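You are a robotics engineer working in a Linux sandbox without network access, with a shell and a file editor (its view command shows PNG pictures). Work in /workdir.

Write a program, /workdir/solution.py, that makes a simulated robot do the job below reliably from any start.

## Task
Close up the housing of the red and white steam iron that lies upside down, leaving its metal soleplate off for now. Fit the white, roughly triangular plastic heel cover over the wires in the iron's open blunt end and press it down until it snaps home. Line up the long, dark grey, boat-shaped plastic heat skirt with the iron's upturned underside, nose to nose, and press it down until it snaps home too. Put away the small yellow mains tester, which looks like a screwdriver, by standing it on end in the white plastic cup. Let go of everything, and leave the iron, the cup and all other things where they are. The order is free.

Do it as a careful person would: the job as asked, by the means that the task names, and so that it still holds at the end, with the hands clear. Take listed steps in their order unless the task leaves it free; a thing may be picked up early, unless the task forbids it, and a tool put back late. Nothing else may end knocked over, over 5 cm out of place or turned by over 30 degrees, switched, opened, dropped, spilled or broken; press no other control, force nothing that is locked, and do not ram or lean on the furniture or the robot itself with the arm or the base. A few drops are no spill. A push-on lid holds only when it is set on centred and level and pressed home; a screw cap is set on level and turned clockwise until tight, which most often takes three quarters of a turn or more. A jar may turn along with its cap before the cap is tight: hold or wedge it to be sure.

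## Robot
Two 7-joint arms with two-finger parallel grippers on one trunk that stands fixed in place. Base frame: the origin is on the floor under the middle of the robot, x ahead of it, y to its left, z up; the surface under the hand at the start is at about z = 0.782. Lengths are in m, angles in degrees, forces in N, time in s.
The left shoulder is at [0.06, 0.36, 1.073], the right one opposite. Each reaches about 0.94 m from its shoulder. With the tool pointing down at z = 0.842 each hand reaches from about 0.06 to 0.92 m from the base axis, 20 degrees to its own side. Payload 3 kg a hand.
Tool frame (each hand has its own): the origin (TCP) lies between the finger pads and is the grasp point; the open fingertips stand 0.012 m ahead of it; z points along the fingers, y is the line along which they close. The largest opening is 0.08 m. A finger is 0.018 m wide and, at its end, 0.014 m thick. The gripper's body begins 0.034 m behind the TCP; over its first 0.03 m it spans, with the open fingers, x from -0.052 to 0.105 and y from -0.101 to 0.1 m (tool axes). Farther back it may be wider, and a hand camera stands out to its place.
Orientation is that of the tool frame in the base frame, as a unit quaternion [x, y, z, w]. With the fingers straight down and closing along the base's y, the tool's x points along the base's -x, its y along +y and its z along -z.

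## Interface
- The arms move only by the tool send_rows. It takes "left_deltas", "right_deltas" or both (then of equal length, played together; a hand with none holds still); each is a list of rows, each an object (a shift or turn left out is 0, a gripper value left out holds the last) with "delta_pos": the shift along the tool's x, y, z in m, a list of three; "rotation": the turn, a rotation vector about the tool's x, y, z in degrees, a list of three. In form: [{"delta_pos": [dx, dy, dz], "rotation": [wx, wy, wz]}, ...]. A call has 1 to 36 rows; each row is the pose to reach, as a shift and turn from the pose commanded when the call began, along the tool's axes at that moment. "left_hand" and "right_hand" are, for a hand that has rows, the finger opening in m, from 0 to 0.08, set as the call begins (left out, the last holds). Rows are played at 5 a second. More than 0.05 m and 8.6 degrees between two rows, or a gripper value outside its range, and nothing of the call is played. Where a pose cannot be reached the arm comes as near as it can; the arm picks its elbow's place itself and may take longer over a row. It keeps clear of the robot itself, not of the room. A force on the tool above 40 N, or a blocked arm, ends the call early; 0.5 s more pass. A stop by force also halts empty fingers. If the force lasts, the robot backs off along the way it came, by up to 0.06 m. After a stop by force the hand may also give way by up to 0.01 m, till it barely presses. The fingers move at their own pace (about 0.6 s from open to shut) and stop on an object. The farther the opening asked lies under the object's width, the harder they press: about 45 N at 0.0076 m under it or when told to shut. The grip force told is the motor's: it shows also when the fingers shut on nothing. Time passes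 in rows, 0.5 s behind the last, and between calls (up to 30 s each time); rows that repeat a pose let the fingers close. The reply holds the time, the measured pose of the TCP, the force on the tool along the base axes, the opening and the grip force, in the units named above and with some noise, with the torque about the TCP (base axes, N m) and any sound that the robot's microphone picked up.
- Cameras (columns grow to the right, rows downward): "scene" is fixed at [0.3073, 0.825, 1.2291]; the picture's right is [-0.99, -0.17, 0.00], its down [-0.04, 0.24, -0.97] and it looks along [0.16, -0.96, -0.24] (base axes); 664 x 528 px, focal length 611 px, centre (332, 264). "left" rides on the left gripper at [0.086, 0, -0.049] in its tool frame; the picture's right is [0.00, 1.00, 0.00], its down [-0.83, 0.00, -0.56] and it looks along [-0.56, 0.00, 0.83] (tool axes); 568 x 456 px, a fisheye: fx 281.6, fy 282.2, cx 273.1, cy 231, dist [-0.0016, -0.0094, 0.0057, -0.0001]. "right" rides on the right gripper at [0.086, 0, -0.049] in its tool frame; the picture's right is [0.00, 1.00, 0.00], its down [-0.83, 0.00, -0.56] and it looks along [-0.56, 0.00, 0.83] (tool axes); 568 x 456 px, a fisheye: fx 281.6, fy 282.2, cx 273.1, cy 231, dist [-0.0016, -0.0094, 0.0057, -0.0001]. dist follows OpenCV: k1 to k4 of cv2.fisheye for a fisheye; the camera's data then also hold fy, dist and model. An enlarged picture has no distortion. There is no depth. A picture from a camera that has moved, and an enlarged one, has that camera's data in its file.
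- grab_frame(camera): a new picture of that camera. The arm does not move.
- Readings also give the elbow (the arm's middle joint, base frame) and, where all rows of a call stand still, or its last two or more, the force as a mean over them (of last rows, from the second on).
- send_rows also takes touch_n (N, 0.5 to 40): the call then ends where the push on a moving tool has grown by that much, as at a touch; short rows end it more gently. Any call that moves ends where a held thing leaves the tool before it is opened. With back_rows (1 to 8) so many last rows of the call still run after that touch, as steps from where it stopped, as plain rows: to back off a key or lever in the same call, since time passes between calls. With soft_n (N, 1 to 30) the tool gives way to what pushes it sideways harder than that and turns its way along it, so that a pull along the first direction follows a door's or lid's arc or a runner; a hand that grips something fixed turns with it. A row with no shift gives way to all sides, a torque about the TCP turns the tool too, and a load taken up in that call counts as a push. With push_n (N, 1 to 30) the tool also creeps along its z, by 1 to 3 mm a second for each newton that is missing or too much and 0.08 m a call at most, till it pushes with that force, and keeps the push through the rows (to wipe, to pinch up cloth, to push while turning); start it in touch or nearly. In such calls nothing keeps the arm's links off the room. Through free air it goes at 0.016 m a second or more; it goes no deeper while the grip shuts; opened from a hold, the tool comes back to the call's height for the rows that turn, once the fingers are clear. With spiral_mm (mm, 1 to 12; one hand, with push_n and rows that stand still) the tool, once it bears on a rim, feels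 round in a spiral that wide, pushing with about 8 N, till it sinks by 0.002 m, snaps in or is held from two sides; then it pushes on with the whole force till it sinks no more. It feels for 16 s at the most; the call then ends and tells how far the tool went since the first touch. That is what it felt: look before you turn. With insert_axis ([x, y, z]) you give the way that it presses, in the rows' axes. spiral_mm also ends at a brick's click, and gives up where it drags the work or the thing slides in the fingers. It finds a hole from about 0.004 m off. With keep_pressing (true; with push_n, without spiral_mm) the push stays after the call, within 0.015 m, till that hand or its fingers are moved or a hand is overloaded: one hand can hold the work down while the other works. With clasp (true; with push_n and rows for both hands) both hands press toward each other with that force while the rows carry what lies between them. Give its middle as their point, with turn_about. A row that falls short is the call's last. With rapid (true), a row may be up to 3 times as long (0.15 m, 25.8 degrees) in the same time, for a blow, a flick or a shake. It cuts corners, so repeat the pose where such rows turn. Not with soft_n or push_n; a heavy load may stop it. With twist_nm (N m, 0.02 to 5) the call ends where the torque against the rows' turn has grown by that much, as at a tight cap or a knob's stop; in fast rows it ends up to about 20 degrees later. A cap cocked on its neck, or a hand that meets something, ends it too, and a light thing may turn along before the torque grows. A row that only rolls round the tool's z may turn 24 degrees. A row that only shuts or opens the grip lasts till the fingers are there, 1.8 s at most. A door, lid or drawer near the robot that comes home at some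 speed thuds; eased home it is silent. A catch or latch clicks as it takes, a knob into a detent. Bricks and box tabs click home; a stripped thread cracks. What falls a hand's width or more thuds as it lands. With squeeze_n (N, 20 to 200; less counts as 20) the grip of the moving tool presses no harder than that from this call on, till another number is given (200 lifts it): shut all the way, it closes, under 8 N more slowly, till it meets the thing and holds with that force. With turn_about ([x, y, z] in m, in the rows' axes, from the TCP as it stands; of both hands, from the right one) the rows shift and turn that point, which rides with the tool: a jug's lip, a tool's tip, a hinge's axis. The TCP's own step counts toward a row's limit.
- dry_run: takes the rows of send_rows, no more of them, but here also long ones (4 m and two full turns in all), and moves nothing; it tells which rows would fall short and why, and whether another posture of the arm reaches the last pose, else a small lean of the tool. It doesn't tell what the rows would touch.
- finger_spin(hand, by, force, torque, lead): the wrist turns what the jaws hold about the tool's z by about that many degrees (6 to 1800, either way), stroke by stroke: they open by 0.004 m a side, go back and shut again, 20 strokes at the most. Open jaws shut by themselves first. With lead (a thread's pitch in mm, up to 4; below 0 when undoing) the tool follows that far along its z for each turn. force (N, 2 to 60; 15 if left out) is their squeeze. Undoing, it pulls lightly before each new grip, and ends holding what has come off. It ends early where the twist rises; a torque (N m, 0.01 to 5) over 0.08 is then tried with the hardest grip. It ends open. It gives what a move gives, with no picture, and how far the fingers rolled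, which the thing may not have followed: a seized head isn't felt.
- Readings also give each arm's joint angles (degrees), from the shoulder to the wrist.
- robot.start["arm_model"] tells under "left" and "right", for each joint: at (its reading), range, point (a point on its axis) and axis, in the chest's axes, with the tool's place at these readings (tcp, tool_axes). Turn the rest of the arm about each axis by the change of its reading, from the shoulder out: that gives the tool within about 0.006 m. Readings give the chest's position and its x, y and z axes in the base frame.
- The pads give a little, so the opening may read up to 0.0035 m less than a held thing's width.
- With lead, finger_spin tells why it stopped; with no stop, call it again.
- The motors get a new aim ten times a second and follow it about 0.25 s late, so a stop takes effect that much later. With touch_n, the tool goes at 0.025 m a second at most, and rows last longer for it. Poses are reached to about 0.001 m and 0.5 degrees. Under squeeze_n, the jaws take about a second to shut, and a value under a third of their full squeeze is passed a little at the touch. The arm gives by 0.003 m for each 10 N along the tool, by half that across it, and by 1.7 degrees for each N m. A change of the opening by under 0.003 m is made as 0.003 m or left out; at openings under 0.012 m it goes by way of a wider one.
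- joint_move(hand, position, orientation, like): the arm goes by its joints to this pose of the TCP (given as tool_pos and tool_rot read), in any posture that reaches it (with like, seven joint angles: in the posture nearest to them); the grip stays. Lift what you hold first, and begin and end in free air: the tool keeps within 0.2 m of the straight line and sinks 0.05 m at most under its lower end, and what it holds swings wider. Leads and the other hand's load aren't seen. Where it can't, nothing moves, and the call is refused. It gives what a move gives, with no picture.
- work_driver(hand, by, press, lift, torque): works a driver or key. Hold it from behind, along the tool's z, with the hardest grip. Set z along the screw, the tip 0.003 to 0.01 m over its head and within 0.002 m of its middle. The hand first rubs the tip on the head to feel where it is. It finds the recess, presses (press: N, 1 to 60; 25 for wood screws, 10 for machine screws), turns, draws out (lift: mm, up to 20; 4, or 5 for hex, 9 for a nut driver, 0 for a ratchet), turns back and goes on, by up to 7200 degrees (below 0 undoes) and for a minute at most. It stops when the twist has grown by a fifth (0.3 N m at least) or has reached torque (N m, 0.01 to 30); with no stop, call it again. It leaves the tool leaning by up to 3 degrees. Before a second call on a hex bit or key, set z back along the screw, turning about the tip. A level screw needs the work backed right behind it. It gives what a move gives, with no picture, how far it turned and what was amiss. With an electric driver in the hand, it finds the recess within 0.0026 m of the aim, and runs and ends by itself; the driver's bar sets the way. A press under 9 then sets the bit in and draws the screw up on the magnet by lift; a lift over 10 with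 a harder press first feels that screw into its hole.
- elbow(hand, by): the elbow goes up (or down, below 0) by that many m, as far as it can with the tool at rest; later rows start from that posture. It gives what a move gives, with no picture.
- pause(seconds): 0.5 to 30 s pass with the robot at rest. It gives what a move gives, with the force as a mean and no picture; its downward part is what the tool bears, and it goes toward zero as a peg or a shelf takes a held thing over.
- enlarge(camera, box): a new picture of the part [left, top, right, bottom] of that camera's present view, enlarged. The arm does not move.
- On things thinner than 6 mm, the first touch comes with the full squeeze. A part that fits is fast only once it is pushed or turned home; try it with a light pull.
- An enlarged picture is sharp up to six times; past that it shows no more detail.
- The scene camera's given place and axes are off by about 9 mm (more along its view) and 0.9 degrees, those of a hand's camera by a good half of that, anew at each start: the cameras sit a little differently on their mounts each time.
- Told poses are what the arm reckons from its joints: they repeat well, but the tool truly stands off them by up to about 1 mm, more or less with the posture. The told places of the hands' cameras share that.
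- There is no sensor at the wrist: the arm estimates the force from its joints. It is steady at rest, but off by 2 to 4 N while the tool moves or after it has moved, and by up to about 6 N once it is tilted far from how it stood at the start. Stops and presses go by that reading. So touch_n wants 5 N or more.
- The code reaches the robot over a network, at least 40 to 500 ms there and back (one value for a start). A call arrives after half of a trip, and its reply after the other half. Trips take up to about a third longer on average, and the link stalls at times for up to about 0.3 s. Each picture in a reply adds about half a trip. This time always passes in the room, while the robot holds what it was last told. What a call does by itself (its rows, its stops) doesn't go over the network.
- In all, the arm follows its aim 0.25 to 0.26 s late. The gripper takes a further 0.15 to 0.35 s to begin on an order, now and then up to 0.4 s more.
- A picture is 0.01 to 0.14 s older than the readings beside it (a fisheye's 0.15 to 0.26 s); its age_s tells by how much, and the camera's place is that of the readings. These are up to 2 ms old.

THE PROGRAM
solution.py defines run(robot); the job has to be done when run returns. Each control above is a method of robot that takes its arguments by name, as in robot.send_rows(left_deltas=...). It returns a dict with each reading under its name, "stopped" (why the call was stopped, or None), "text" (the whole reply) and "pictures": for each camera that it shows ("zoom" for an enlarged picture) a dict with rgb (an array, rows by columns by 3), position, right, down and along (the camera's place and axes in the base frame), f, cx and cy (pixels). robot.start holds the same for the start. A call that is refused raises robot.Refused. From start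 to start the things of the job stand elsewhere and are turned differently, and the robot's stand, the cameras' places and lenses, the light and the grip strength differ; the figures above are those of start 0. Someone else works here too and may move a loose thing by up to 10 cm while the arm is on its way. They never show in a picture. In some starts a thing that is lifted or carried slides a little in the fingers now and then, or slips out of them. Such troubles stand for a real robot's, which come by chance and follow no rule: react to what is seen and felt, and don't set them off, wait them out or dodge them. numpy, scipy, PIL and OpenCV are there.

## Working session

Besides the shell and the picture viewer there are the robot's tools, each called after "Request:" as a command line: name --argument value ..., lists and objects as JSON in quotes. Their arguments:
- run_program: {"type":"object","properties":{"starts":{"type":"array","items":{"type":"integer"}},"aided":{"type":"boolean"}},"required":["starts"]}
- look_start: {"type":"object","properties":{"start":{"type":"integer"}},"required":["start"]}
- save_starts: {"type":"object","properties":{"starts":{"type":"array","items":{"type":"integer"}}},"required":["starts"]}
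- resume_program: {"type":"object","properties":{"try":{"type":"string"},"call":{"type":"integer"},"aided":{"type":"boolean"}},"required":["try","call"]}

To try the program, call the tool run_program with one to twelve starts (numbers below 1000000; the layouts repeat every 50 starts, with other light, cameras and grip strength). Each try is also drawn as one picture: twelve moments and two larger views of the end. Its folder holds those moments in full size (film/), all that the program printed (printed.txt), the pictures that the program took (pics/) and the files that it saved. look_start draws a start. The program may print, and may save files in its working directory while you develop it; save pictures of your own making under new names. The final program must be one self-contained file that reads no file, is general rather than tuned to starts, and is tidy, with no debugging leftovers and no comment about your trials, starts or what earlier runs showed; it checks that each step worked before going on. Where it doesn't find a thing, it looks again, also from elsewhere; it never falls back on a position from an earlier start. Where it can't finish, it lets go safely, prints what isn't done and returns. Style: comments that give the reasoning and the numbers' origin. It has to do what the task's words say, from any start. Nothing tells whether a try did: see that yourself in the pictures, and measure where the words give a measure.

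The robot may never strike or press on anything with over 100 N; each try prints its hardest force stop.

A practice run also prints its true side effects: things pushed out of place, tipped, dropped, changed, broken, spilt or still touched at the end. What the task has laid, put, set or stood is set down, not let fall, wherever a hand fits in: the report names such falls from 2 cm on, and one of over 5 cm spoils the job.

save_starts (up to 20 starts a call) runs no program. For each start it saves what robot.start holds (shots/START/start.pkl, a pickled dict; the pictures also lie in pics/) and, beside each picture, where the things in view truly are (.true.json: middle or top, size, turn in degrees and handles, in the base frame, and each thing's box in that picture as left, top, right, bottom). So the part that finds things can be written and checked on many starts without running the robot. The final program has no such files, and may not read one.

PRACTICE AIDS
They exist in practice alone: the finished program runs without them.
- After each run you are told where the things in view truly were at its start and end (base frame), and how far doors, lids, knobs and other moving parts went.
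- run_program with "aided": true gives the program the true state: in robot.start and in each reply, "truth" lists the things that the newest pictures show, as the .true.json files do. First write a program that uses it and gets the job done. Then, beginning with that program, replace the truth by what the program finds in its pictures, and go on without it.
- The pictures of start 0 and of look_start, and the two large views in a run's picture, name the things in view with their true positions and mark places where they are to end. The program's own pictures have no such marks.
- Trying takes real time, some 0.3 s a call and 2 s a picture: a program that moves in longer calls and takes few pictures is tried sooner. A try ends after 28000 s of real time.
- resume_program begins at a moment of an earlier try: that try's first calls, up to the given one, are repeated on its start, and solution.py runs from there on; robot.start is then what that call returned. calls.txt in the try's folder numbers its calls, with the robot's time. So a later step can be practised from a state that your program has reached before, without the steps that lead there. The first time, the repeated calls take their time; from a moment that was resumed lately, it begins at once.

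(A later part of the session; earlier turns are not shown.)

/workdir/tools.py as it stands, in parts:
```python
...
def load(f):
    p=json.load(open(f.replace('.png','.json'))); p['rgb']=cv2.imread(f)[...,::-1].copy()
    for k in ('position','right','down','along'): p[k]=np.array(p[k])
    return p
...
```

```bash
cd /workdir && ls && cat lib.py
```

```text
e1.py
e2.py
e3.py
e4.py
e5.py
e6.py
e7.py
e8.py
lib.py
m1.pkl
m1.py
m2.py
mk.sh
pics
runs
s1.py
s2.py
shots
solution.py
start0
t.py
tab.py
tools.py
import numpy as np, cv2
from scipy.spatial.transform import Rotation as Rot
from scipy.optimize import least_squares
CAM_POS=np.array([0.086,0,-0.049])
CAM_AX=np.array([[0,1,0],[-0.8271,0,-0.5621],[-0.5621,0,0.8271]]).T   # columns right, down, along in tool
def unit(v):
    v=np.asarray(v,float); return v/np.linalg.norm(v)
def rz(a): return Rot.from_euler('z',a,degrees=True).as_matrix()
def ry(a): return Rot.from_euler('y',a,degrees=True).as_matrix()
def rx(a): return Rot.from_euler('x',a,degrees=True).as_matrix()
def frame(z,y):
    z=unit(z); y=np.asarray(y,float); y=unit(y-z*(y@z)); return np.column_stack([np.cross(y,z),y,z])
def project(p,X):
    X=np.asarray(X,float); d=X-np.asarray(p['position'])
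    x,y,z=d@np.asarray(p['right']),d@np.asarray(p['down']),d@np.asarray(p['along'])
    if p.get('model')=='fisheye':
        r=np.hypot(x,y)+1e-12; t=np.arctan2(r,z); k=p['dist']
        td=t*(1+k[0]*t**2+k[1]*t**4+k[2]*t**6+k[3]*t**8)
        return np.stack([p['cx']+p['f']*td*x/r,p['cy']+p['fy']*td*y/r],-1)
    return np.stack([p['cx']+p['f']*x/z,p['cy']+p.get('fy',p['f'])*y/z],-1)
def rays(p,uv):
    uv=np.asarray(uv,float); a=(uv[...,0]-p['cx'])/p['f']; b=(uv[...,1]-p['cy'])/p.get('fy',p['f'])
    if p.get('model')=='fisheye':
        td=np.hypot(a,b)+1e-12; t=td.copy(); k=p['dist']
        for _ in range(6): t=td/(1+k[0]*t**2+k[1]*t**4+k[2]*t**6+k[3]*t**8)
        a,b,c=np.sin(t)*a/td,np.sin(t)*b/td,np.cos(t)
    else: c=np.ones_like(a)
    d=a[...,None]*np.asarray(p['right'])+b[...,None]*np.asarray(p['down'])+c[...,None]*np.asarray(p['along'])
    return d/np.linalg.norm(d,axis=-1,keepdims=True)
def view_pose(eye,target,right):
    along=unit(np.asarray(target)-eye); right=np.asarray(right,float); right=unit(right-along*(right@along))
    R=np.column_stack([right,np.cross(along,right),along])@CAM_AX.T
    R=Rot.from_matrix(R).as_matrix()
    return np.asarray(eye)-R@CAM_POS,R
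class Kin:
    def __init__(s,start,hand):
        m=start['arm_model'][hand]; C=np.array(start['chest axes']).T; c=np.array(start['chest position'])
        s.at=np.array(m['at']); s.lo,s.hi=np.array(m['range']).T
        s.pt=np.array(m['point'])@C.T+c; s.ax=np.array([unit(a) for a in np.array(m['axis'])@C.T])
        s.p0=C@m['tcp']+c; s.R0=Rot.from_matrix(C@np.array(m['tool_axes']).T).as_matrix()
    def fk(s,q,full=False):
        R=np.eye(3); t=np.zeros(3); P=[];A=[]
        Rs=Rot.from_rotvec(s.ax*np.radians(np.asarray(q)-s.at)[:,None]).as_matrix()
        for i in range(7):
            P.append(R@s.pt[i]+t); A.append(R@s.ax[i])
            t=t+R@(s.pt[i]-Rs[i]@s.pt[i]); R=R@Rs[i]
        return (R@s.p0+t,R@s.R0,np.array(P),np.array(A)) if full else (R@s.p0+t,R@s.R0)
    def ik(s,p,R,q0,margin=3,iters=80):
        q=np.clip(np.array(q0,float),s.lo+margin,s.hi-margin)
        for _ in range(iters):
            pp,RR,P,A=s.fk(q,True)
            e=np.r_[p-pp,0.3*Rot.from_matrix(R@RR.T).as_rotvec()]
            if np.linalg.norm(e)<1e-4: break
            J=np.vstack([np.cross(A,pp-P).T,0.3*A.T])
            free=np.ones(7)
            for _ in range(3):
                Jf=J*free; dq=np.degrees(Jf.T@np.linalg.solve(Jf@Jf.T+1e-4*np.eye(6),e))
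                hit=((q+dq<s.lo+margin)&(q<=s.lo+margin+1e-6))|((q+dq>s.hi-margin)&(q>=s.hi-margin-1e-6))
                if not hit.any(): break
                free[hit]=0
            dq*=min(1,15/(np.abs(dq).max()+1e-9)); q=np.clip(q+dq,s.lo+margin,s.hi-margin)
        return q,np.linalg.norm(e)
class Bot:
    def __init__(s,robot):
        s.r=robot; s.last=dict(robot.start)
    def note(s,rep):
        s.last.update({k:v for k,v in rep.items()}); return rep
    def pose(s,h):
        return np.array(s.last[h+'_tool_pos']),Rot.from_quat(s.last[h+'_tool_rot']).as_matrix()
    def rows(s,h,way,step=0.04,turn=7.5):
        p0,R0=s.pose(h); pa,Ra=p0,R0; out=[]
        for p,R in way:
            R=Ra if R is None else R; p=np.asarray(p,float)
            w=Rot.from_matrix(Ra.T@R).as_rotvec()
            n=max(1,int(np.ceil(max(np.linalg.norm(p-pa)/step,np.degrees(np.linalg.norm(w))/turn))))
            for i in range(1,n+1): out.append((pa+(p-pa)*i/n,Ra@Rot.from_rotvec(w*i/n).as_matrix()))
            pa,Ra=p,R
        return out
    def move(s,h,way,step=0.04,turn=7.5,grip=None,hold=1,**kw):
        pts=s.rows(h,way,step,turn); pts+= [pts[-1]]*hold
        p0,R0=s.pose(h)
        while pts:
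            part,pts=pts[:36],pts[36:]
            rows=[{'delta_pos':(R0.T@(p-p0)).tolist(),'rotation':Rot.from_matrix(R0.T@R).as_rotvec(degrees=True).tolist()} for p,R in part]
            a={h+'_deltas':rows}
            if grip is not None: a[h+'_hand']=grip
            rep=s.note(s.r.send_rows(**a,**kw))
            if rep['stopped']: break
            p0,R0=part[-1]
        return rep
    def zoom(s,h,X,half,pic=None):
        pic=pic or s.r.grab_frame(camera=h)['pictures'][h]
        u,v=project(pic,X); H,W=pic['rgb'].shape[:2]
        box=[int(max(0,u-half)),int(max(0,v-half*.8)),int(min(W-1,u+half)),int(min(H-1,v+half*.8))]
        return s.r.enlarge(camera=h,box=box)['pictures']['zoom']
def best_view(k,e,t,q0,rolls=range(-180,180,15),floor=0.98):
    al=unit(np.asarray(t)-e); r0=unit(np.cross([0.3,0,1],al)); best=None
    for a in rolls:
        right=Rot.from_rotvec(al*np.radians(a)).apply(r0); p,R=view_pose(e,t,right)
        q,err=k.ik(p,R,q0,margin=8)
        low=min((p+R@np.array(c))[2] for c in ([0,.05,.012],[0,-.05,.012],[0,.1,-.034],[0,-.1,-.034],[.105,0,-.04]))
        c=err*1000+np.abs(q-q0).sum()/300+max(0,floor-low)*20+max(0,35-q[3])/20
        if best is None or c<best[0]: best=(c,p,R,q,err,low)
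    return best[1:]
def jmove(b,h,p,R,q=None):
    kw={} if q is None else {'like':[float(a) for a in q]}
    return b.note(b.r.joint_move(hand=h,position=[float(a) for a in p],orientation=Rot.from_matrix(R).as_quat().tolist(),**kw))
def corrected(p,c):
    Rt=p['tool']; D=Rt@Rot.from_rotvec(c[3:]).as_matrix()@Rt.T; q=dict(p)
    q['position']=p['position']+Rt@c[:3]
    for k in ('right','down','along'): q[k]=D@p[k]
    return q
def plane_points(p,uv,z):
    d=rays(p,uv); return p['position']+d*((z-p['position'][2])/d[...,2])[...,None]
def top_view(p,centre,half,res):
    a=np.arange(-half,half,res); X=np.stack(np.broadcast_arrays(centre[0]+a[None,:],centre[1]-a[:,None],centre[2]),-1)
    uv=project(p,X).astype(np.float32); H,W=p['rgb'].shape[:2]
    ok=(uv[...,0]>2)&(uv[...,0]<W-3)&(uv[...,1]>2)&(uv[...,1]<H-3)&((X-p['position'])@p['along']>0)
    return cv2.remap(p['rgb'],uv[...,0],uv[...,1],cv2.INTER_CUBIC),uv,ok
def features(p,centre,half=0.3,res=0.0007):
    im,uv,ok=top_view(p,centre,half,res)
    g=cv2.createCLAHE(2.0,(8,8)).apply(cv2.cvtColor(im,cv2.COLOR_RGB2GRAY))
    kp,de=cv2.SIFT_create(3000,contrastThreshold=0.02).detectAndCompute(g,cv2.erode(ok.astype(np.uint8),np.ones((15,15))))
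    xy=np.array([k.pt for k in kp]); X=np.column_stack([centre[0]-half+xy[:,0]*res,centre[1]+half-xy[:,1]*res,np.full(len(xy),centre[2])])
    return project(p,X),de
def pair_gap(pa,pb,da,db):
    base=pb['position']-pa['position']; n=np.cross(da,db); s=np.linalg.norm(n,axis=1)+1e-9
    ta=np.einsum('ij,ij->i',np.cross(base,db),n)/s**2; tb=np.einsum('ij,ij->i',np.cross(base,da),n)/s**2
    return (n@base)/s,ta,tb
def match_all(P,centre,**kw):
    F=[features(p,centre,**kw) for p in P]; M=[]
    for i in range(len(P)):
        for j in range(i):
            m=[a for a,b in cv2.BFMatcher().knnMatch(F[i][1],F[j][1],k=2) if a.distance<0.75*b.distance]
            if len(m)<8: continue
            ua=F[i][0][[a.queryIdx for a in m]]; ub=F[j][0][[a.trainIdx for a in m]]
            da,db=rays(P[i],ua),rays(P[j],ub); g,ta,tb=pair_gap(P[i],P[j],da,db)
            z=P[i]['position'][2]+ta*da[:,2]
            ok=(np.abs(g)<0.025)&(ta>0.1)&(tb>0.1)&(np.abs(z-centre[2])<0.17)
            if ok.sum()>=6: M.append((i,j,ua[ok],ub[ok]))
    return M
def calibrate(P,M):
    def res(c):
        Q=[corrected(p,c) for p in P]
        return np.concatenate([pair_gap(Q[i],Q[j],rays(Q[i],a),rays(Q[j],b))[0]*1000 for i,j,a,b in M]+[c[:3]/0.01,c[3:]/0.02])
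    c=np.zeros(6)
    for s in (3,1,0.4):
        o=least_squares(res,c,loss='cauchy',f_scale=s,x_scale=0.01); c=o.x
    r=res(c); return c,r,np.sqrt(np.diag(np.linalg.inv(o.jac.T@o.jac)))
import pickle
class Log:
    def __init__(s,b): s.b=b; s.P=[]
    def tag(s,h,p):
        p=dict(p); p['tcp'],p['tool']=s.b.pose(h); p['hand']=h; p['q']=s.b.last[h+'_joint angles']; s.P.append(p); return p
    def grab(s,h): return s.tag(h,s.b.note(s.b.r.grab_frame(camera=h))['pictures'][h])
    def zoom(s,h,X,half,pic): return s.tag(h,s.b.zoom(h,X,half,pic))
    def dump(s,n='log.pkl'): pickle.dump(s.P,open(n,'wb'))
def lean_frame(u,lean,sign=1):
    "closing axis along sign*u (horizontal); fingers lean away from the robot by lean deg"
    out=np.array([u[1],-u[0],0]); a=np.radians(lean)
    return frame(out*np.sin(a)+np.array([0,0,-np.cos(a)]),sign*np.asarray(u))
def show(b,h,rep,tag=''):
    t=rep['text']; extra=[l for l in t.split('\n') if not l.startswith(('left_','right_','chest','time','pictures','right joints','left joints','stopped in'))]
    print(tag,'t',rep['time'],b.pose(h)[0],'F',rep[h+'_wrist_force'],'w',rep[h+'_width'],'q',[round(a) for a in rep[h+'_joint angles']],(rep['stopped'] or '')[:75],extra)
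def truth(rep,*names):
    for t in rep.get('truth') or []:
        if any(n in t['name'] for n in names): print('   ',t['name'],t['centre'],t.get('yaw',''),t.get('tilt',''),t.get('foot_top_z',''),t.get('now',''))
def cover_frame(az):
    z=-rz(az)[:,0]; x=np.array([0,0,1.]); return np.column_stack([x,np.cross(z,x),z])
RA=frame([-1,0,0],[0,np.cos(np.radians(26.5)),np.sin(np.radians(26.5))]); pA=np.array([0.0085,-0.038,-0.015])
RB=lean_frame([1,0,0],35,-1); pB=np.array([0,0.004,0.064])
def scene_zoom(b,X,half):
    p=b.r.grab_frame(camera='scene')['pictures']['scene']; u,v=project(p,X)
    return b.r.enlarge(camera='scene',box=[int(max(0,u-half)),int(max(0,v-half*.8)),int(min(663,u+half)),int(min(527,v+half*.8))])
```

```bash
cd /workdir && cat tools.py && for f in e5.py e6.py e7.py e8.py t.py; do echo "#### $f"; cat $f; done; ls runs
```

```text
from lib import *
import json,glob
def load(f):
    p=json.load(open(f.replace('.png','.json'))); p['rgb']=cv2.imread(f)[...,::-1].copy()
    for k in ('position','right','down','along'): p[k]=np.array(p[k])
    return p
def tri(obs):
    A=np.zeros((3,3)); b=np.zeros(3)
    for p,uv in obs:
        d=rays(p,uv); M=np.eye(3)-np.outer(d,d); A+=M; b+=M@p['position']
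    X=np.linalg.solve(A,b); return X,[np.round(project(p,X)-uv,1) for p,uv in obs]
def rect(p,O,ax,ay,xr,yr,res=0.0003,grid=0.01,gain=1.0):
    xs=np.arange(xr[0],xr[1],res); ys=np.arange(yr[1],yr[0],-res)
    X=np.asarray(O)+xs[None,:,None]*np.asarray(ax)+ys[:,None,None]*np.asarray(ay)
    uv=project(p,X).astype(np.float32)
    im=cv2.remap(p['rgb'],uv[...,0],uv[...,1],cv2.INTER_CUBIC)
    im=np.clip(255*(im/255.)**(1/gain),0,255).astype(np.uint8)
    if grid:
        ov=im.copy()
        for i in range(int(np.ceil(xr[0]/grid)),int(xr[1]/grid)+1):
            u=int(round((i*grid-xr[0])/res)); cv2.line(ov,(u,0),(u,len(ys)),(0,255,0) if i%5 else (255,255,0),1)
            if i%2==0: cv2.putText(im,str(round(i*grid*1000)),(u-10,12),0,0.35,(255,0,255),1);cv2.putText(ov,str(round(i*grid*1000)),(u-10,12),0,0.35,(255,0,255),1)
        for i in range(int(np.ceil(yr[0]/grid)),int(yr[1]/grid)+1):
            v=int(round((yr[1]-i*grid)/res)); cv2.line(ov,(0,v),(len(xs),v),(0,255,0) if i%5 else (255,255,0),1)
            if i%2==0: cv2.putText(im,str(round(i*grid*1000)),(0,v+4),0,0.35,(255,0,255),1);cv2.putText(ov,str(round(i*grid*1000)),(0,v+4),0,0.35,(255,0,255),1)
        im=cv2.addWeighted(im,0.7,ov,0.3,0)
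    return im
def save(ims,cols=None,name='pics/a.png',scale=1):
    cols=cols or len(ims); h=max(i.shape[0] for i in ims); w=max(i.shape[1] for i in ims)
    rows=-(-len(ims)//cols); out=np.zeros((rows*h,cols*w,3),np.uint8)
    for k,i in enumerate(ims): out[k//cols*h:k//cols*h+i.shape[0],k%cols*w:k%cols*w+i.shape[1]]=i
    if scale!=1: out=cv2.resize(out,None,fx=scale,fy=scale,interpolation=cv2.INTER_AREA)
    cv2.imwrite(name,out[...,::-1])
def load_run(d,h):
    out=[];R=None
    for f in sorted(glob.glob(d+'/pics/*.png')):
        if f.endswith(h+'.png'):
            p=load(f); R=Rot.from_matrix(np.column_stack([p['right'],p['down'],p['along']])@CAM_AX.T).as_matrix(); pos=p['position']
        elif f.endswith('zoom.png'):
            p=load(f)
            if R is None or np.linalg.norm(p['position']-pos)>0.001: continue
        else: continue
        p['tool']=R; p['file']=f; out.append(p)
    return out
#### e5.py
def run(robot):
    b=Bot(robot); H=np.array([0.9515,-0.0665,0.867]); Rh=rz(66); L=Log(b); up=np.array([0,0,1.])
    h='right'; p,R=b.pose(h); print(b.last['right_width']); truth(b.last,'heel')
    if b.last['right_width']<0.01: return
    C=np.array([0.5645,0.038,0.941]); Rc=rz(75)@ry(70)@cover_frame(0)@rx(22)
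    pin,Rin=Rc.T@(p-C),Rc.T@R; print(pin,Rin)
    tool=lambda v:(H+Rh@(np.array(v)+pin),Rh@Rin)
    b.move('left',[([0.55,0.35,1.1],frame([0,0,-1],[0,1,0]))])
    rep=b.move(h,[(p+0.05*up,None),tool([-0.18,0.2,0.08]),tool([-0.175,0.007,0.08])]); show(b,h,rep,'over')
    rep=b.move(h,[tool([-0.16,0.007,0.01])],step=0.01); show(b,h,rep,'near')
    def tr(rep):
        for t in rep['truth']:
            if 'heel' in t['name'] or 'iron housing' in t['name']: print('   ',t['name'],((t['centre']-H)@Rh*1000).round(1),t['yaw'],t['tilt'],t['foot_top_z'])
    tr(scene_zoom(b,H+Rh@[-0.14,0,0],60))
    e=H+Rh@[-0.08,0.40,0.12]; t=H+Rh@[-0.14,0.01,0.01]
    p,R=view_pose(e,t,np.cross([0,0,1],t-e))
    show(b,'left',b.move('left',[(p+0.05*up,R),(p,R)]),'watch')
    pic=L.grab('left'); L.zoom('left',t,70,pic); L.grab(h); tr(b.last)
    L.dump()
#### e6.py
def run(robot):
    b=Bot(robot); H=np.array([0.9515,-0.0665,0.867]); Rh=rz(66); L=Log(b); up=np.array([0,0,1.])
    h='right'; p,R=b.pose(h); u=Rh[:,0]
    def tr(rep):
        for t in rep['truth']:
            if 'heel' in t['name'] or 'iron housing' in t['name']: print('   ',t['name'],((t['centre']-H)@Rh*1000).round(1),t['yaw'],t['tilt'],t['foot_top_z'])
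    p=p-0.0015*Rh[:,1]
    rep=b.move(h,[(p+0.013*u,R)],step=0.002,touch_n=5); show(b,h,rep,'in'); tr(rep)
    pic=L.grab('left'); L.zoom('left',H+Rh@[-0.14,0.01,0.01],50,pic)
    for f in (6,12,20,30):
        p,_=b.pose(h)
        rep=b.move(h,[(p-0.02*up,R)],step=0.002,touch_n=f); show(b,h,rep,'down'); tr(rep)
        if 'snap' in rep['text']: break
    L.zoom('left',H+Rh@[-0.14,0.01,0.01],50,pic); L.grab(h)
    L.dump()
#### e7.py
def run(robot):
    b=Bot(robot); H=np.array([0.9515,-0.0665,0.867]); Rh=rz(66); L=Log(b); up=np.array([0,0,1.]); u=Rh[:,0]
    h='right'; p,R=b.pose(h)
    C=np.array([0.5645,0.038,0.941]); Rc=rz(75)@ry(70)@cover_frame(0)@rx(22)
    pin,Rin=Rc.T@(p-C),Rc.T@R
    tool=lambda v:(H+Rh@(np.array(v)+pin),Rh@Rin)
    def tr(rep):
        o={}
        for t in rep['truth']:
            if 'heel' in t['name'] or 'iron housing' in t['name']: o[t['name']]=(t['centre']-H)@Rh; print('   ',t['name'],((t['centre']-H)@Rh*1000).round(1),t['yaw'],t['tilt'],t['foot_top_z'])
        return o
    b.move('left',[([0.55,0.35,1.1],frame([0,0,-1],[0,1,0]))])
    rep=b.move(h,[(p+0.05*up,None),tool([-0.18,0.2,0.08]),tool([-0.175,0.007,0.08]),tool([-0.16,0.007,0.01])]); show(b,h,rep,'near')
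    if rep['right_width']<0.01: return
    o=tr(scene_zoom(b,H+Rh@[-0.14,0,0],60)); c=o['iron heel cover']
    p,R=b.pose(h); p=p+Rh@(np.array([-0.1455,0.0065,0.009])-c)
    rep=b.move(h,[(p,R)],step=0.002,touch_n=5); show(b,h,rep,'in'); tr(rep)
    for f in (6,12,20,30):
        p,_=b.pose(h)
        rep=b.move(h,[(p-0.015*up,R)],step=0.002,touch_n=f); show(b,h,rep,'down'); tr(rep)
        if 'snap' in rep['text']: break
    scene_zoom(b,H+Rh@[-0.14,0,0],60); L.grab(h)
    L.dump()
#### e8.py
def run(robot):
    b=Bot(robot); H=np.array([0.9515,-0.0665,0.867]); Rh=rz(66); L=Log(b); up=np.array([0,0,1.]); u=Rh[:,0]
    h='right'; p,R=b.pose(h)
    C=np.array([0.5645,0.038,0.941]); Rc=rz(75)@ry(70)@cover_frame(0)@rx(22)
    pin,Rin=Rc.T@(p-C),Rc.T@R
    tool=lambda v:(H+Rh@(np.array(v)+pin),Rh@Rin)
    def tr(rep):
        o={}
        for t in rep['truth']:
            if 'heel' in t['name'] or 'iron housing' in t['name']: o[t['name']]=(t['centre']-H)@Rh; print('   ',t['name'],((t['centre']-H)@Rh*1000).round(1),t['yaw'],t['tilt'],t['foot_top_z'])
        return o
    b.move('left',[([0.55,0.35,1.1],frame([0,0,-1],[0,1,0]))])
    rep=b.move(h,[(p+0.05*up,None),tool([-0.18,0.2,0.08]),tool([-0.175,0.007,0.08]),tool([-0.16,0.007,0.01])]); show(b,h,rep,'near')
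    if rep['right_width']<0.01: return
    o=tr(scene_zoom(b,H+Rh@[-0.14,0,0],60)); c=o['iron heel cover']
    p,R=b.pose(h); pin=p-H-Rh@c
    for d in OFFS:
        D=Rh@Rot.from_rotvec(d[3:],degrees=True).as_matrix()@Rh.T; arm=Rh@[0,0,-0.055]
        c=H+Rh@(np.array([-0.1465,0.0065,0.014])+np.array(d[:3])/1000); t=c-arm+D@(arm+pin)
        b.move(h,[(t,D@R)],step=0.005); b.move(h,[(t,D@R)])
        rep=b.move(h,[(t-0.02*up,D@R)],step=0.002,touch_n=20); print(d,'snap' in rep['text'],(b.pose(h)[0]-t)[2].round(4),bool(rep['stopped'])); tr(rep)
        if 'snap' in rep['text']: break
        b.move(h,[(t,D@R)],step=0.005)
    p,R=b.pose(h); b.move(h,[(p,R)],grip=0.025,hold=4); tr(b.move(h,[(p-0.05*R[:,2],R)],step=0.01))
    scene_zoom(b,H+Rh@[-0.14,0,0],60)
#### t.py
def run(robot):
    b=Bot(robot); H=np.array([0.9515,-0.0665,0.867]); Rh=rz(66); L=Log(b); up=np.array([0,0,1.]); u=Rh[:,0]
    h='right'; p,R=b.pose(h)
    C=np.array([0.5645,0.038,0.941]); Rc=rz(75)@ry(70)@cover_frame(0)@rx(22)
    pin,Rin=Rc.T@(p-C),Rc.T@R
    tool=lambda v:(H+Rh@(np.array(v)+pin),Rh@Rin)
    def tr(rep):
        o={}
        for t in rep['truth']:
            if 'heel' in t['name'] or 'iron housing' in t['name']: o[t['name']]=(t['centre']-H)@Rh; print('   ',t['name'],((t['centre']-H)@Rh*1000).round(1),t['yaw'],t['tilt'],t['foot_top_z'])
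        return o
    b.move('left',[([0.55,0.35,1.1],frame([0,0,-1],[0,1,0]))])
    rep=b.move(h,[(p+0.05*up,None),tool([-0.18,0.2,0.08]),tool([-0.175,0.007,0.08]),tool([-0.16,0.007,0.01])]); show(b,h,rep,'near')
    if rep['right_width']<0.01: return
    o=tr(scene_zoom(b,H+Rh@[-0.14,0,0],60)); c=o['iron heel cover']
    p,R=b.pose(h); pin=p-H-Rh@c
    def step(v,tag):
        rows=[{'delta_pos':(R.T@v).tolist()}]*3
        rep=b.note(robot.send_rows(right_deltas=rows)); o={t['name']:t for t in rep['truth']}
        f=lambda n:(((o[n]['centre']-H)@Rh*1000).round(1),o[n]['yaw'],o[n]['tilt'])
        print(tag,((b.pose(h)[0]-H-pin)@Rh*1000).round(1),(np.array(rep['right_wrist_force'])@Rh).round(1),*f('steam iron housing'),*f('iron heel cover'),'snap' in rep['text'],rep['stopped'])
        return 'snap' in rep['text']
    t=H+Rh@[-0.147,0.0065,0.010]+pin; b.move(h,[(t,R)],step=0.004); b.move(h,[(t,R)])
    for i in range(4): step(0.0015*u,'in')
    step(-0.004*up,'dn')
    for i in range(8):
        if step(-0.002*up,'dn'): break
    b.move(h,[(b.pose(h)[0]+0.006*up,R)],step=0.002)
    p,R=b.pose(h); b.move(h,[(p,R)],grip=0.025,hold=4); tr(b.move(h,[(p-0.05*R[:,2],R)],step=0.01))
    scene_zoom(b,H+Rh@[-0.14,0,0],60)
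002_start1
005_start13
005_start25
005_start7
006_start25
007_start25
008_start7
009_start7
010_start7
011_start7
012_start7
013_start7
014_start7
015_start7
016_start7
017_start7
018_start7
```

View /workdir/start0/pics/000_scene.png

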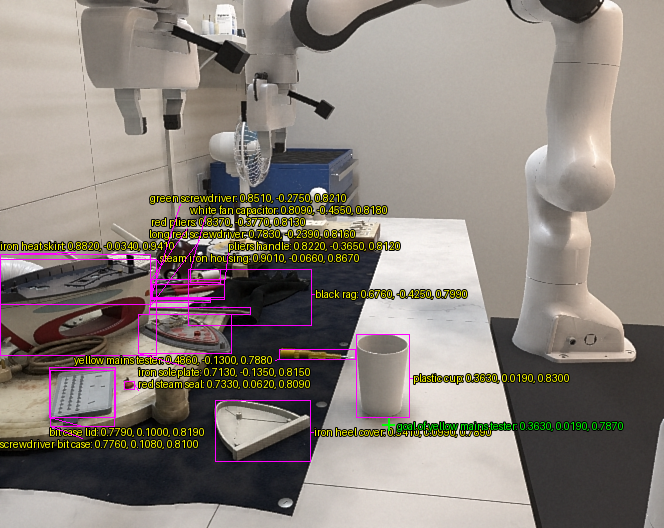

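```bash
cd /workdir && ls runs/018_start7 runs/018_start7/pics runs/011_start7 shots/0 shots/0/pics; cat runs/018_start7/printed.txt; cat e3.py e4.py; python -c "
import json
for t in json.load(open('shots/0/pics/000_scene.true.json')) if isinstance(json.load(open('shots/0/pics/000_scene.true.json')),list) else [json.load(open('shots/0/pics/000_scene.true.json'))]: print(t)
"
```

```text
runs/011_start7:
calls.txt
film
film.png
log.pkl
pics
printed.txt
solution.py

runs/018_start7:
calls.txt
film
film.png
pics
printed.txt
solution.py

runs/018_start7/pics:
063_scene.json
063_scene.png
064_zoom.json
064_zoom.png
087_scene.json
087_scene.png
088_zoom.json
088_zoom.png

shots/0:
pics
start.pkl

shots/0/pics:
000_left.json
000_left.png
000_left.true.json
000_right.json
000_right.png
000_right.true.json
000_scene.json
000_scene.png
000_scene.true.json
near t 92.3 [ 0.8668 -0.2018  0.9389] F [1.3, 3.0, -0.4] w 0.0148 q [-3, 49, 22, 77, -72, 38, -96]  []
    steam iron housing [-0.3 -0.7  0. ] 66.0 0 [0.806, 0.928]
    iron heel cover [-158.3    7.8   10. ] 65.0 2 [0.814, 0.941]
in [-146.     6.6    9.8] [ 1.9  0.1 -0.2] [-0.3 -0.7  0. ] 66.0 0 [-145.9    6.8   10. ] 65.0 2 False None
in [-144.6    6.6    9.8] [0.1 0.3 0.2] [ 0.7 -0.3  0. ] 65.0 0 [-144.5    6.3   10. ] 65.0 1 False None
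in [-142.9    6.8    9.8] [ 0.1  0.2 -0.2] [ 2.  -0.8  0. ] 65.0 0 [-143.6    6.7   10. ] 65.0 1 False None
in [-141.7    6.4    9.9] [ 0.5  0.4 -0.6] [ 3.3 -1.3  0. ] 65.0 0 [-142.3    6.2   10. ] 65.0 1 False None
dn [-141.5    6.4    5.9] [ 1.4 -1.   0.1] [ 4.2 -0.9  0. ] 65.0 0 [-141.4    6.6    6. ] 65.0 1 False None
dn [-141.6    6.5    3.6] [ 1.6 -1.1  0.2] [ 4.2 -0.9  0. ] 66.0 0 [-142.3    6.2    4. ] 65.0 1 False None
dn [-141.2    6.6    3. ] [ 1.1 -1.6  3.3] [ 4.2 -0.9  0. ] 66.0 0 [-142.3    6.2    3. ] 65.0 1 False None
dn [-141.3    6.8    2.8] [ 1.1 -1.3  6.2] [ 4.2 -0.9  0. ] 66.0 0 [-142.3    6.2    3. ] 65.0 1 False None
dn [-141.2    7.     2.8] [ 0.9 -1.3  7.7] [ 4.2 -0.9  0. ] 66.0 0 [-141.4    6.6    3. ] 65.0 1 False None
dn [-141.1    7.     2.5] [ 0.5 -1.  10.2] [ 4.2 -0.9  0. ] 66.0 0 [-141.4    6.6    3. ] 66.0 1 False None
dn [-140.9    6.9    2.3] [-0.3 -0.6 13.1] [ 4.2 -0.9  0. ] 66.0 0 [-141.4    6.6    3. ] 66.0 1 False None
dn [-140.8    6.6    2.3] [-1.8  1.6 16.5] [ 4.2 -0.9  0. ] 66.0 0 [-142.3    6.2    3. ] 66.0 1 False None
dn [-140.7    6.7    2.2] [-1.8  0.2 19.4] [ 4.2 -0.9  0. ] 66.0 0 [-141.4    6.6    3. ] 66.0 1 False None
    steam iron housing [ 4.2 -0.9  0. ] 66.0 0 [0.806, 0.928]
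    iron heel cover [-142.3    6.2    3. ] 66.0 0 [0.807, 0.933]
def run(robot):
    b=Bot(robot); off=np.array([0.05,0,0]); H=np.array([0.901,-0.066,0.867])+off; Rh=rz(66); L=Log(b)
    S=H+Rh@[0.019,0.0065,0.061]; Rs=Rh
    h='right'; up=np.array([0,0,1.])
    R=lean_frame(Rs[:,0],35,-1); g=S+Rs@[-0.121,0.005,0.0235]
    show(b,h,b.move(h,[(g+0.02*up,R)],step=0.01,turn=3),'over')
    show(b,h,b.move(h,[(g+0.01*up,R)],step=0.01,turn=3),'over')
    pic=L.grab(h); truth(b.last,'housing','heat skirt')
    rep=b.move(h,[(g-0.008*up,R)],step=0.002,touch_n=6); show(b,h,rep,'down'); truth(rep,'housing','skirt')
    p,R=b.pose(h)
    rep=b.move(h,[(p,R)],grip=0.015,hold=4); show(b,h,rep,'open'); truth(rep,'housing','skirt')
    b.move(h,[(p+0.04*up,R)],step=0.01)
    pic=L.grab(h); truth(b.last,'housing','skirt')
    R=lean_frame(Rs[:,0],45,-1); t=S+Rs@[-0.065,0.02,0.02]
    show(b,h,b.move(h,[(t+0.03*up,R)],grip=0.0),'overpress')
    for f in (8,15,25,33):
        p,_=b.pose(h)
        rep=b.move(h,[(np.r_[t[:2],p[2]-0.04],R)],step=0.002,touch_n=f); show(b,h,rep,'press'); truth(rep,'iron housing','heat skirt')
        p,_=b.pose(h); b.move(h,[(p+0.01*up,R)],step=0.005)
    b.move(h,[(t+0.05*up,R)])
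    rep=robot.enlarge(camera='scene',box=[430,270,630,430]); truth(rep,'housing','skirt')
    L.dump()
def run(robot):
    b=Bot(robot); off=np.array([0.05,0,0]); H=np.array([0.9515,-0.0665,0.867]); Rh=rz(66); L=Log(b); up=np.array([0,0,1.])
    st=pickle.load(open('/workdir/shots/7/start.pkl','rb')) if 0 else None
    C=np.array([0.541,0.099,0.7895])+off; Rc=cover_frame(-38.3)
    b.move('right',[(b.pose('right')[0]+0.05*up,None),([0.6,-0.25,1.15],frame([0,0,-1],[0,-1,0])@rz(-30))])
    h='left'; g=C+Rc@pA; R=Rc@RA
    show(b,h,jmove(b,h,g+0.15*up,R,[20,25,6,113,-7,42,23]),'jm')
    show(b,h,b.move(h,[(g+0.03*up,R)],grip=0.022),'above')
    L.grab(h)
    show(b,h,b.move(h,[(g,R)],step=0.005,touch_n=6),'at')
    show(b,h,b.move(h,[(g,R)],grip=0.0,hold=5),'grip')
    rep=b.move(h,[(g+0.1*up,R)],step=0.02); show(b,h,rep,'lift'); truth(rep,'heel')
    C=np.array([0.56,0.04,0.94]); Rc=rz(75)@ry(70)@cover_frame(0)@rx(15)
    rep=b.move(h,[(C+Rc@pA,Rc@RA)]); show(b,h,rep,'present'); truth(rep,'heel')
    L.grab(h)
    h='right'; g=C+Rc@pB; R=Rc@RB
    show(b,h,b.move(h,[(g-0.08*R[:,2],R)],grip=0.04),'pre')
    L.grab(h)
    show(b,h,b.move(h,[(g,R)],step=0.01,touch_n=6),'at')
    L.grab(h);L.grab('left')
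    show(b,h,b.move(h,[(g,R)],grip=0.0,hold=5),'grip')
    p,Rl=b.pose('left')
    show(b,'left',b.move('left',[(p,Rl)],grip=0.022,hold=4),'open')
    rep=b.move('left',[(p-0.12*Rl[:,2],Rl)],step=0.02); show(b,'left',rep,'back'); truth(rep,'heel')
    L.grab(h);L.grab('left')
    L.dump()
{'time_s': 0.0, 'things': [{'name': 'steam iron housing', 'centre': [0.901, -0.066, 0.867], 'size': [0.286, 0.134, 0.122], 'yaw': 66.0, 'tilt': 0, 'foot_top_z': [0.806, 0.928], 'box': [0, 259, 156, 355]}, {'name': 'yellow mains tester', 'centre': [0.486, -0.13, 0.788], 'size': [0.013, 0.013, 0.132], 'yaw': -90.0, 'tilt': 90, 'foot_top_z': [0.782, 0.795], 'box': [279, 349, 355, 359]}, {'name': 'plastic cup', 'centre': [0.363, 0.019, 0.83], 'size': [0.074, 0.072, 0.1], 'yaw': 134.0, 'tilt': 0, 'foot_top_z': [0.78, 0.88], 'box': [356, 334, 409, 417]}, {'name': 'iron soleplate', 'centre': [0.713, -0.135, 0.815], 'size': [0.207, 0.106, 0.018], 'yaw': 147.0, 'tilt': 180, 'foot_top_z': [0.806, 0.824], 'box': [138, 314, 231, 353]}, {'name': 'black rag', 'centre': [0.676, -0.425, 0.799], 'corners': [[0.779, -0.282, 0.809], [0.633, -0.268, 0.79], [0.586, -0.575, 0.785], [0.71, -0.573, 0.792]], 'top_z': 0.833, 'own_corners': [[0.662, -0.26, 0.785], [0.586, -0.575, 0.785], [0.706, -0.574, 0.785], [0.779, -0.282, 0.809]], 'lies_open': 0.56, 'box': [188, 269, 311, 325]}, {'name': 'iron heat skirt', 'centre': [0.882, -0.034, 0.941], 'size': [0.254, 0.128, 0.026], 'yaw': 57.0, 'tilt': 0, 'foot_top_z': [0.928, 0.954], 'box': [0, 254, 150, 304]}, {'name': 'pliers handle', 'centre': [0.822, -0.365, 0.812], 'handles': [[0.776, -0.388, 0.813]], 'moves': 'turns', 'axis': [0.0, 0.0, -1.0], 'pivot': [0.868, -0.344, 0.813], 'now': 0.0, 'shut_open': [0.0, 32.0], 'box': [152, 284, 224, 297]}, {'name': 'bit case lid',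 'centre': [0.779, 0.1, 0.819], 'handles': [[0.743, 0.082, 0.819]], 'moves': 'turns', 'axis': [-0.46, 0.89, 0.0], 'pivot': [0.815, 0.118, 0.818], 'now': -0.0, 'shut_open': [0.0, 165.0], 'box': [49, 367, 115, 417]}, {'name': 'steel spring clip', 'centre': [0.793, -0.41, 0.808], 'size': [0.062, 0.017, 0.004], 'yaw': -148.0, 'tilt': 0, 'foot_top_z': [0.806, 0.81]}, {'name': 'red steam seal', 'centre': [0.733, 0.062, 0.809], 'size': [0.014, 0.014, 0.007], 'yaw': -90.0, 'tilt': 0, 'foot_top_z': [0.806, 0.813], 'box': [124, 381, 134, 389]}, {'name': 'long red screwdriver', 'centre': [0.783, -0.239, 0.816], 'size': [0.021, 0.021, 0.288], 'yaw': -87.0, 'tilt': 90, 'foot_top_z': [0.806, 0.827], 'box': [149, 307, 250, 314]}, {'name': 'iron heel cover', 'centre': [0.541, 0.099, 0.789], 'size': [0.015, 0.12, 0.126], 'yaw': -56.0, 'tilt': 90, 'foot_top_z': [0.782, 0.797], 'box': [215, 400, 310, 461]}, {'name': 'screwdriver bit case', 'centre': [0.776, 0.108, 0.81], 'size': [0.146, 0.076, 0.008], 'yaw': -63.0, 'tilt': 0, 'foot_top_z': [0.806, 0.814], 'box': [50, 370, 114, 426]}, {'name': 'red pliers', 'centre': [0.837, -0.377, 0.813], 'size': [0.205, 0.044, 0.013], 'yaw': 38.0, 'tilt': 0, 'foot_top_z': [0.806, 0.819], 'box': [151, 279, 224, 299]}, {'name': 'white fan capacitor', 'centre': [0.809, -0.455, 0.818], 'size': [0.027, 0.025, 0.069], 'yaw': -36.0, 'tilt': 90, 'foot_top_z': [0.801, 0.834], 'box': [190, 269, 220, 282]}, {'name': 'green screwdriver', 'centre': [0.851, -0.275, 0.821], 'size': [0.029, 0.029, 0.231], 'yaw': -80.0, 'tilt': 90, 'foot_top_z': [0.806, 0.835], 'box': [150, 298, 210, 302]}]}
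```

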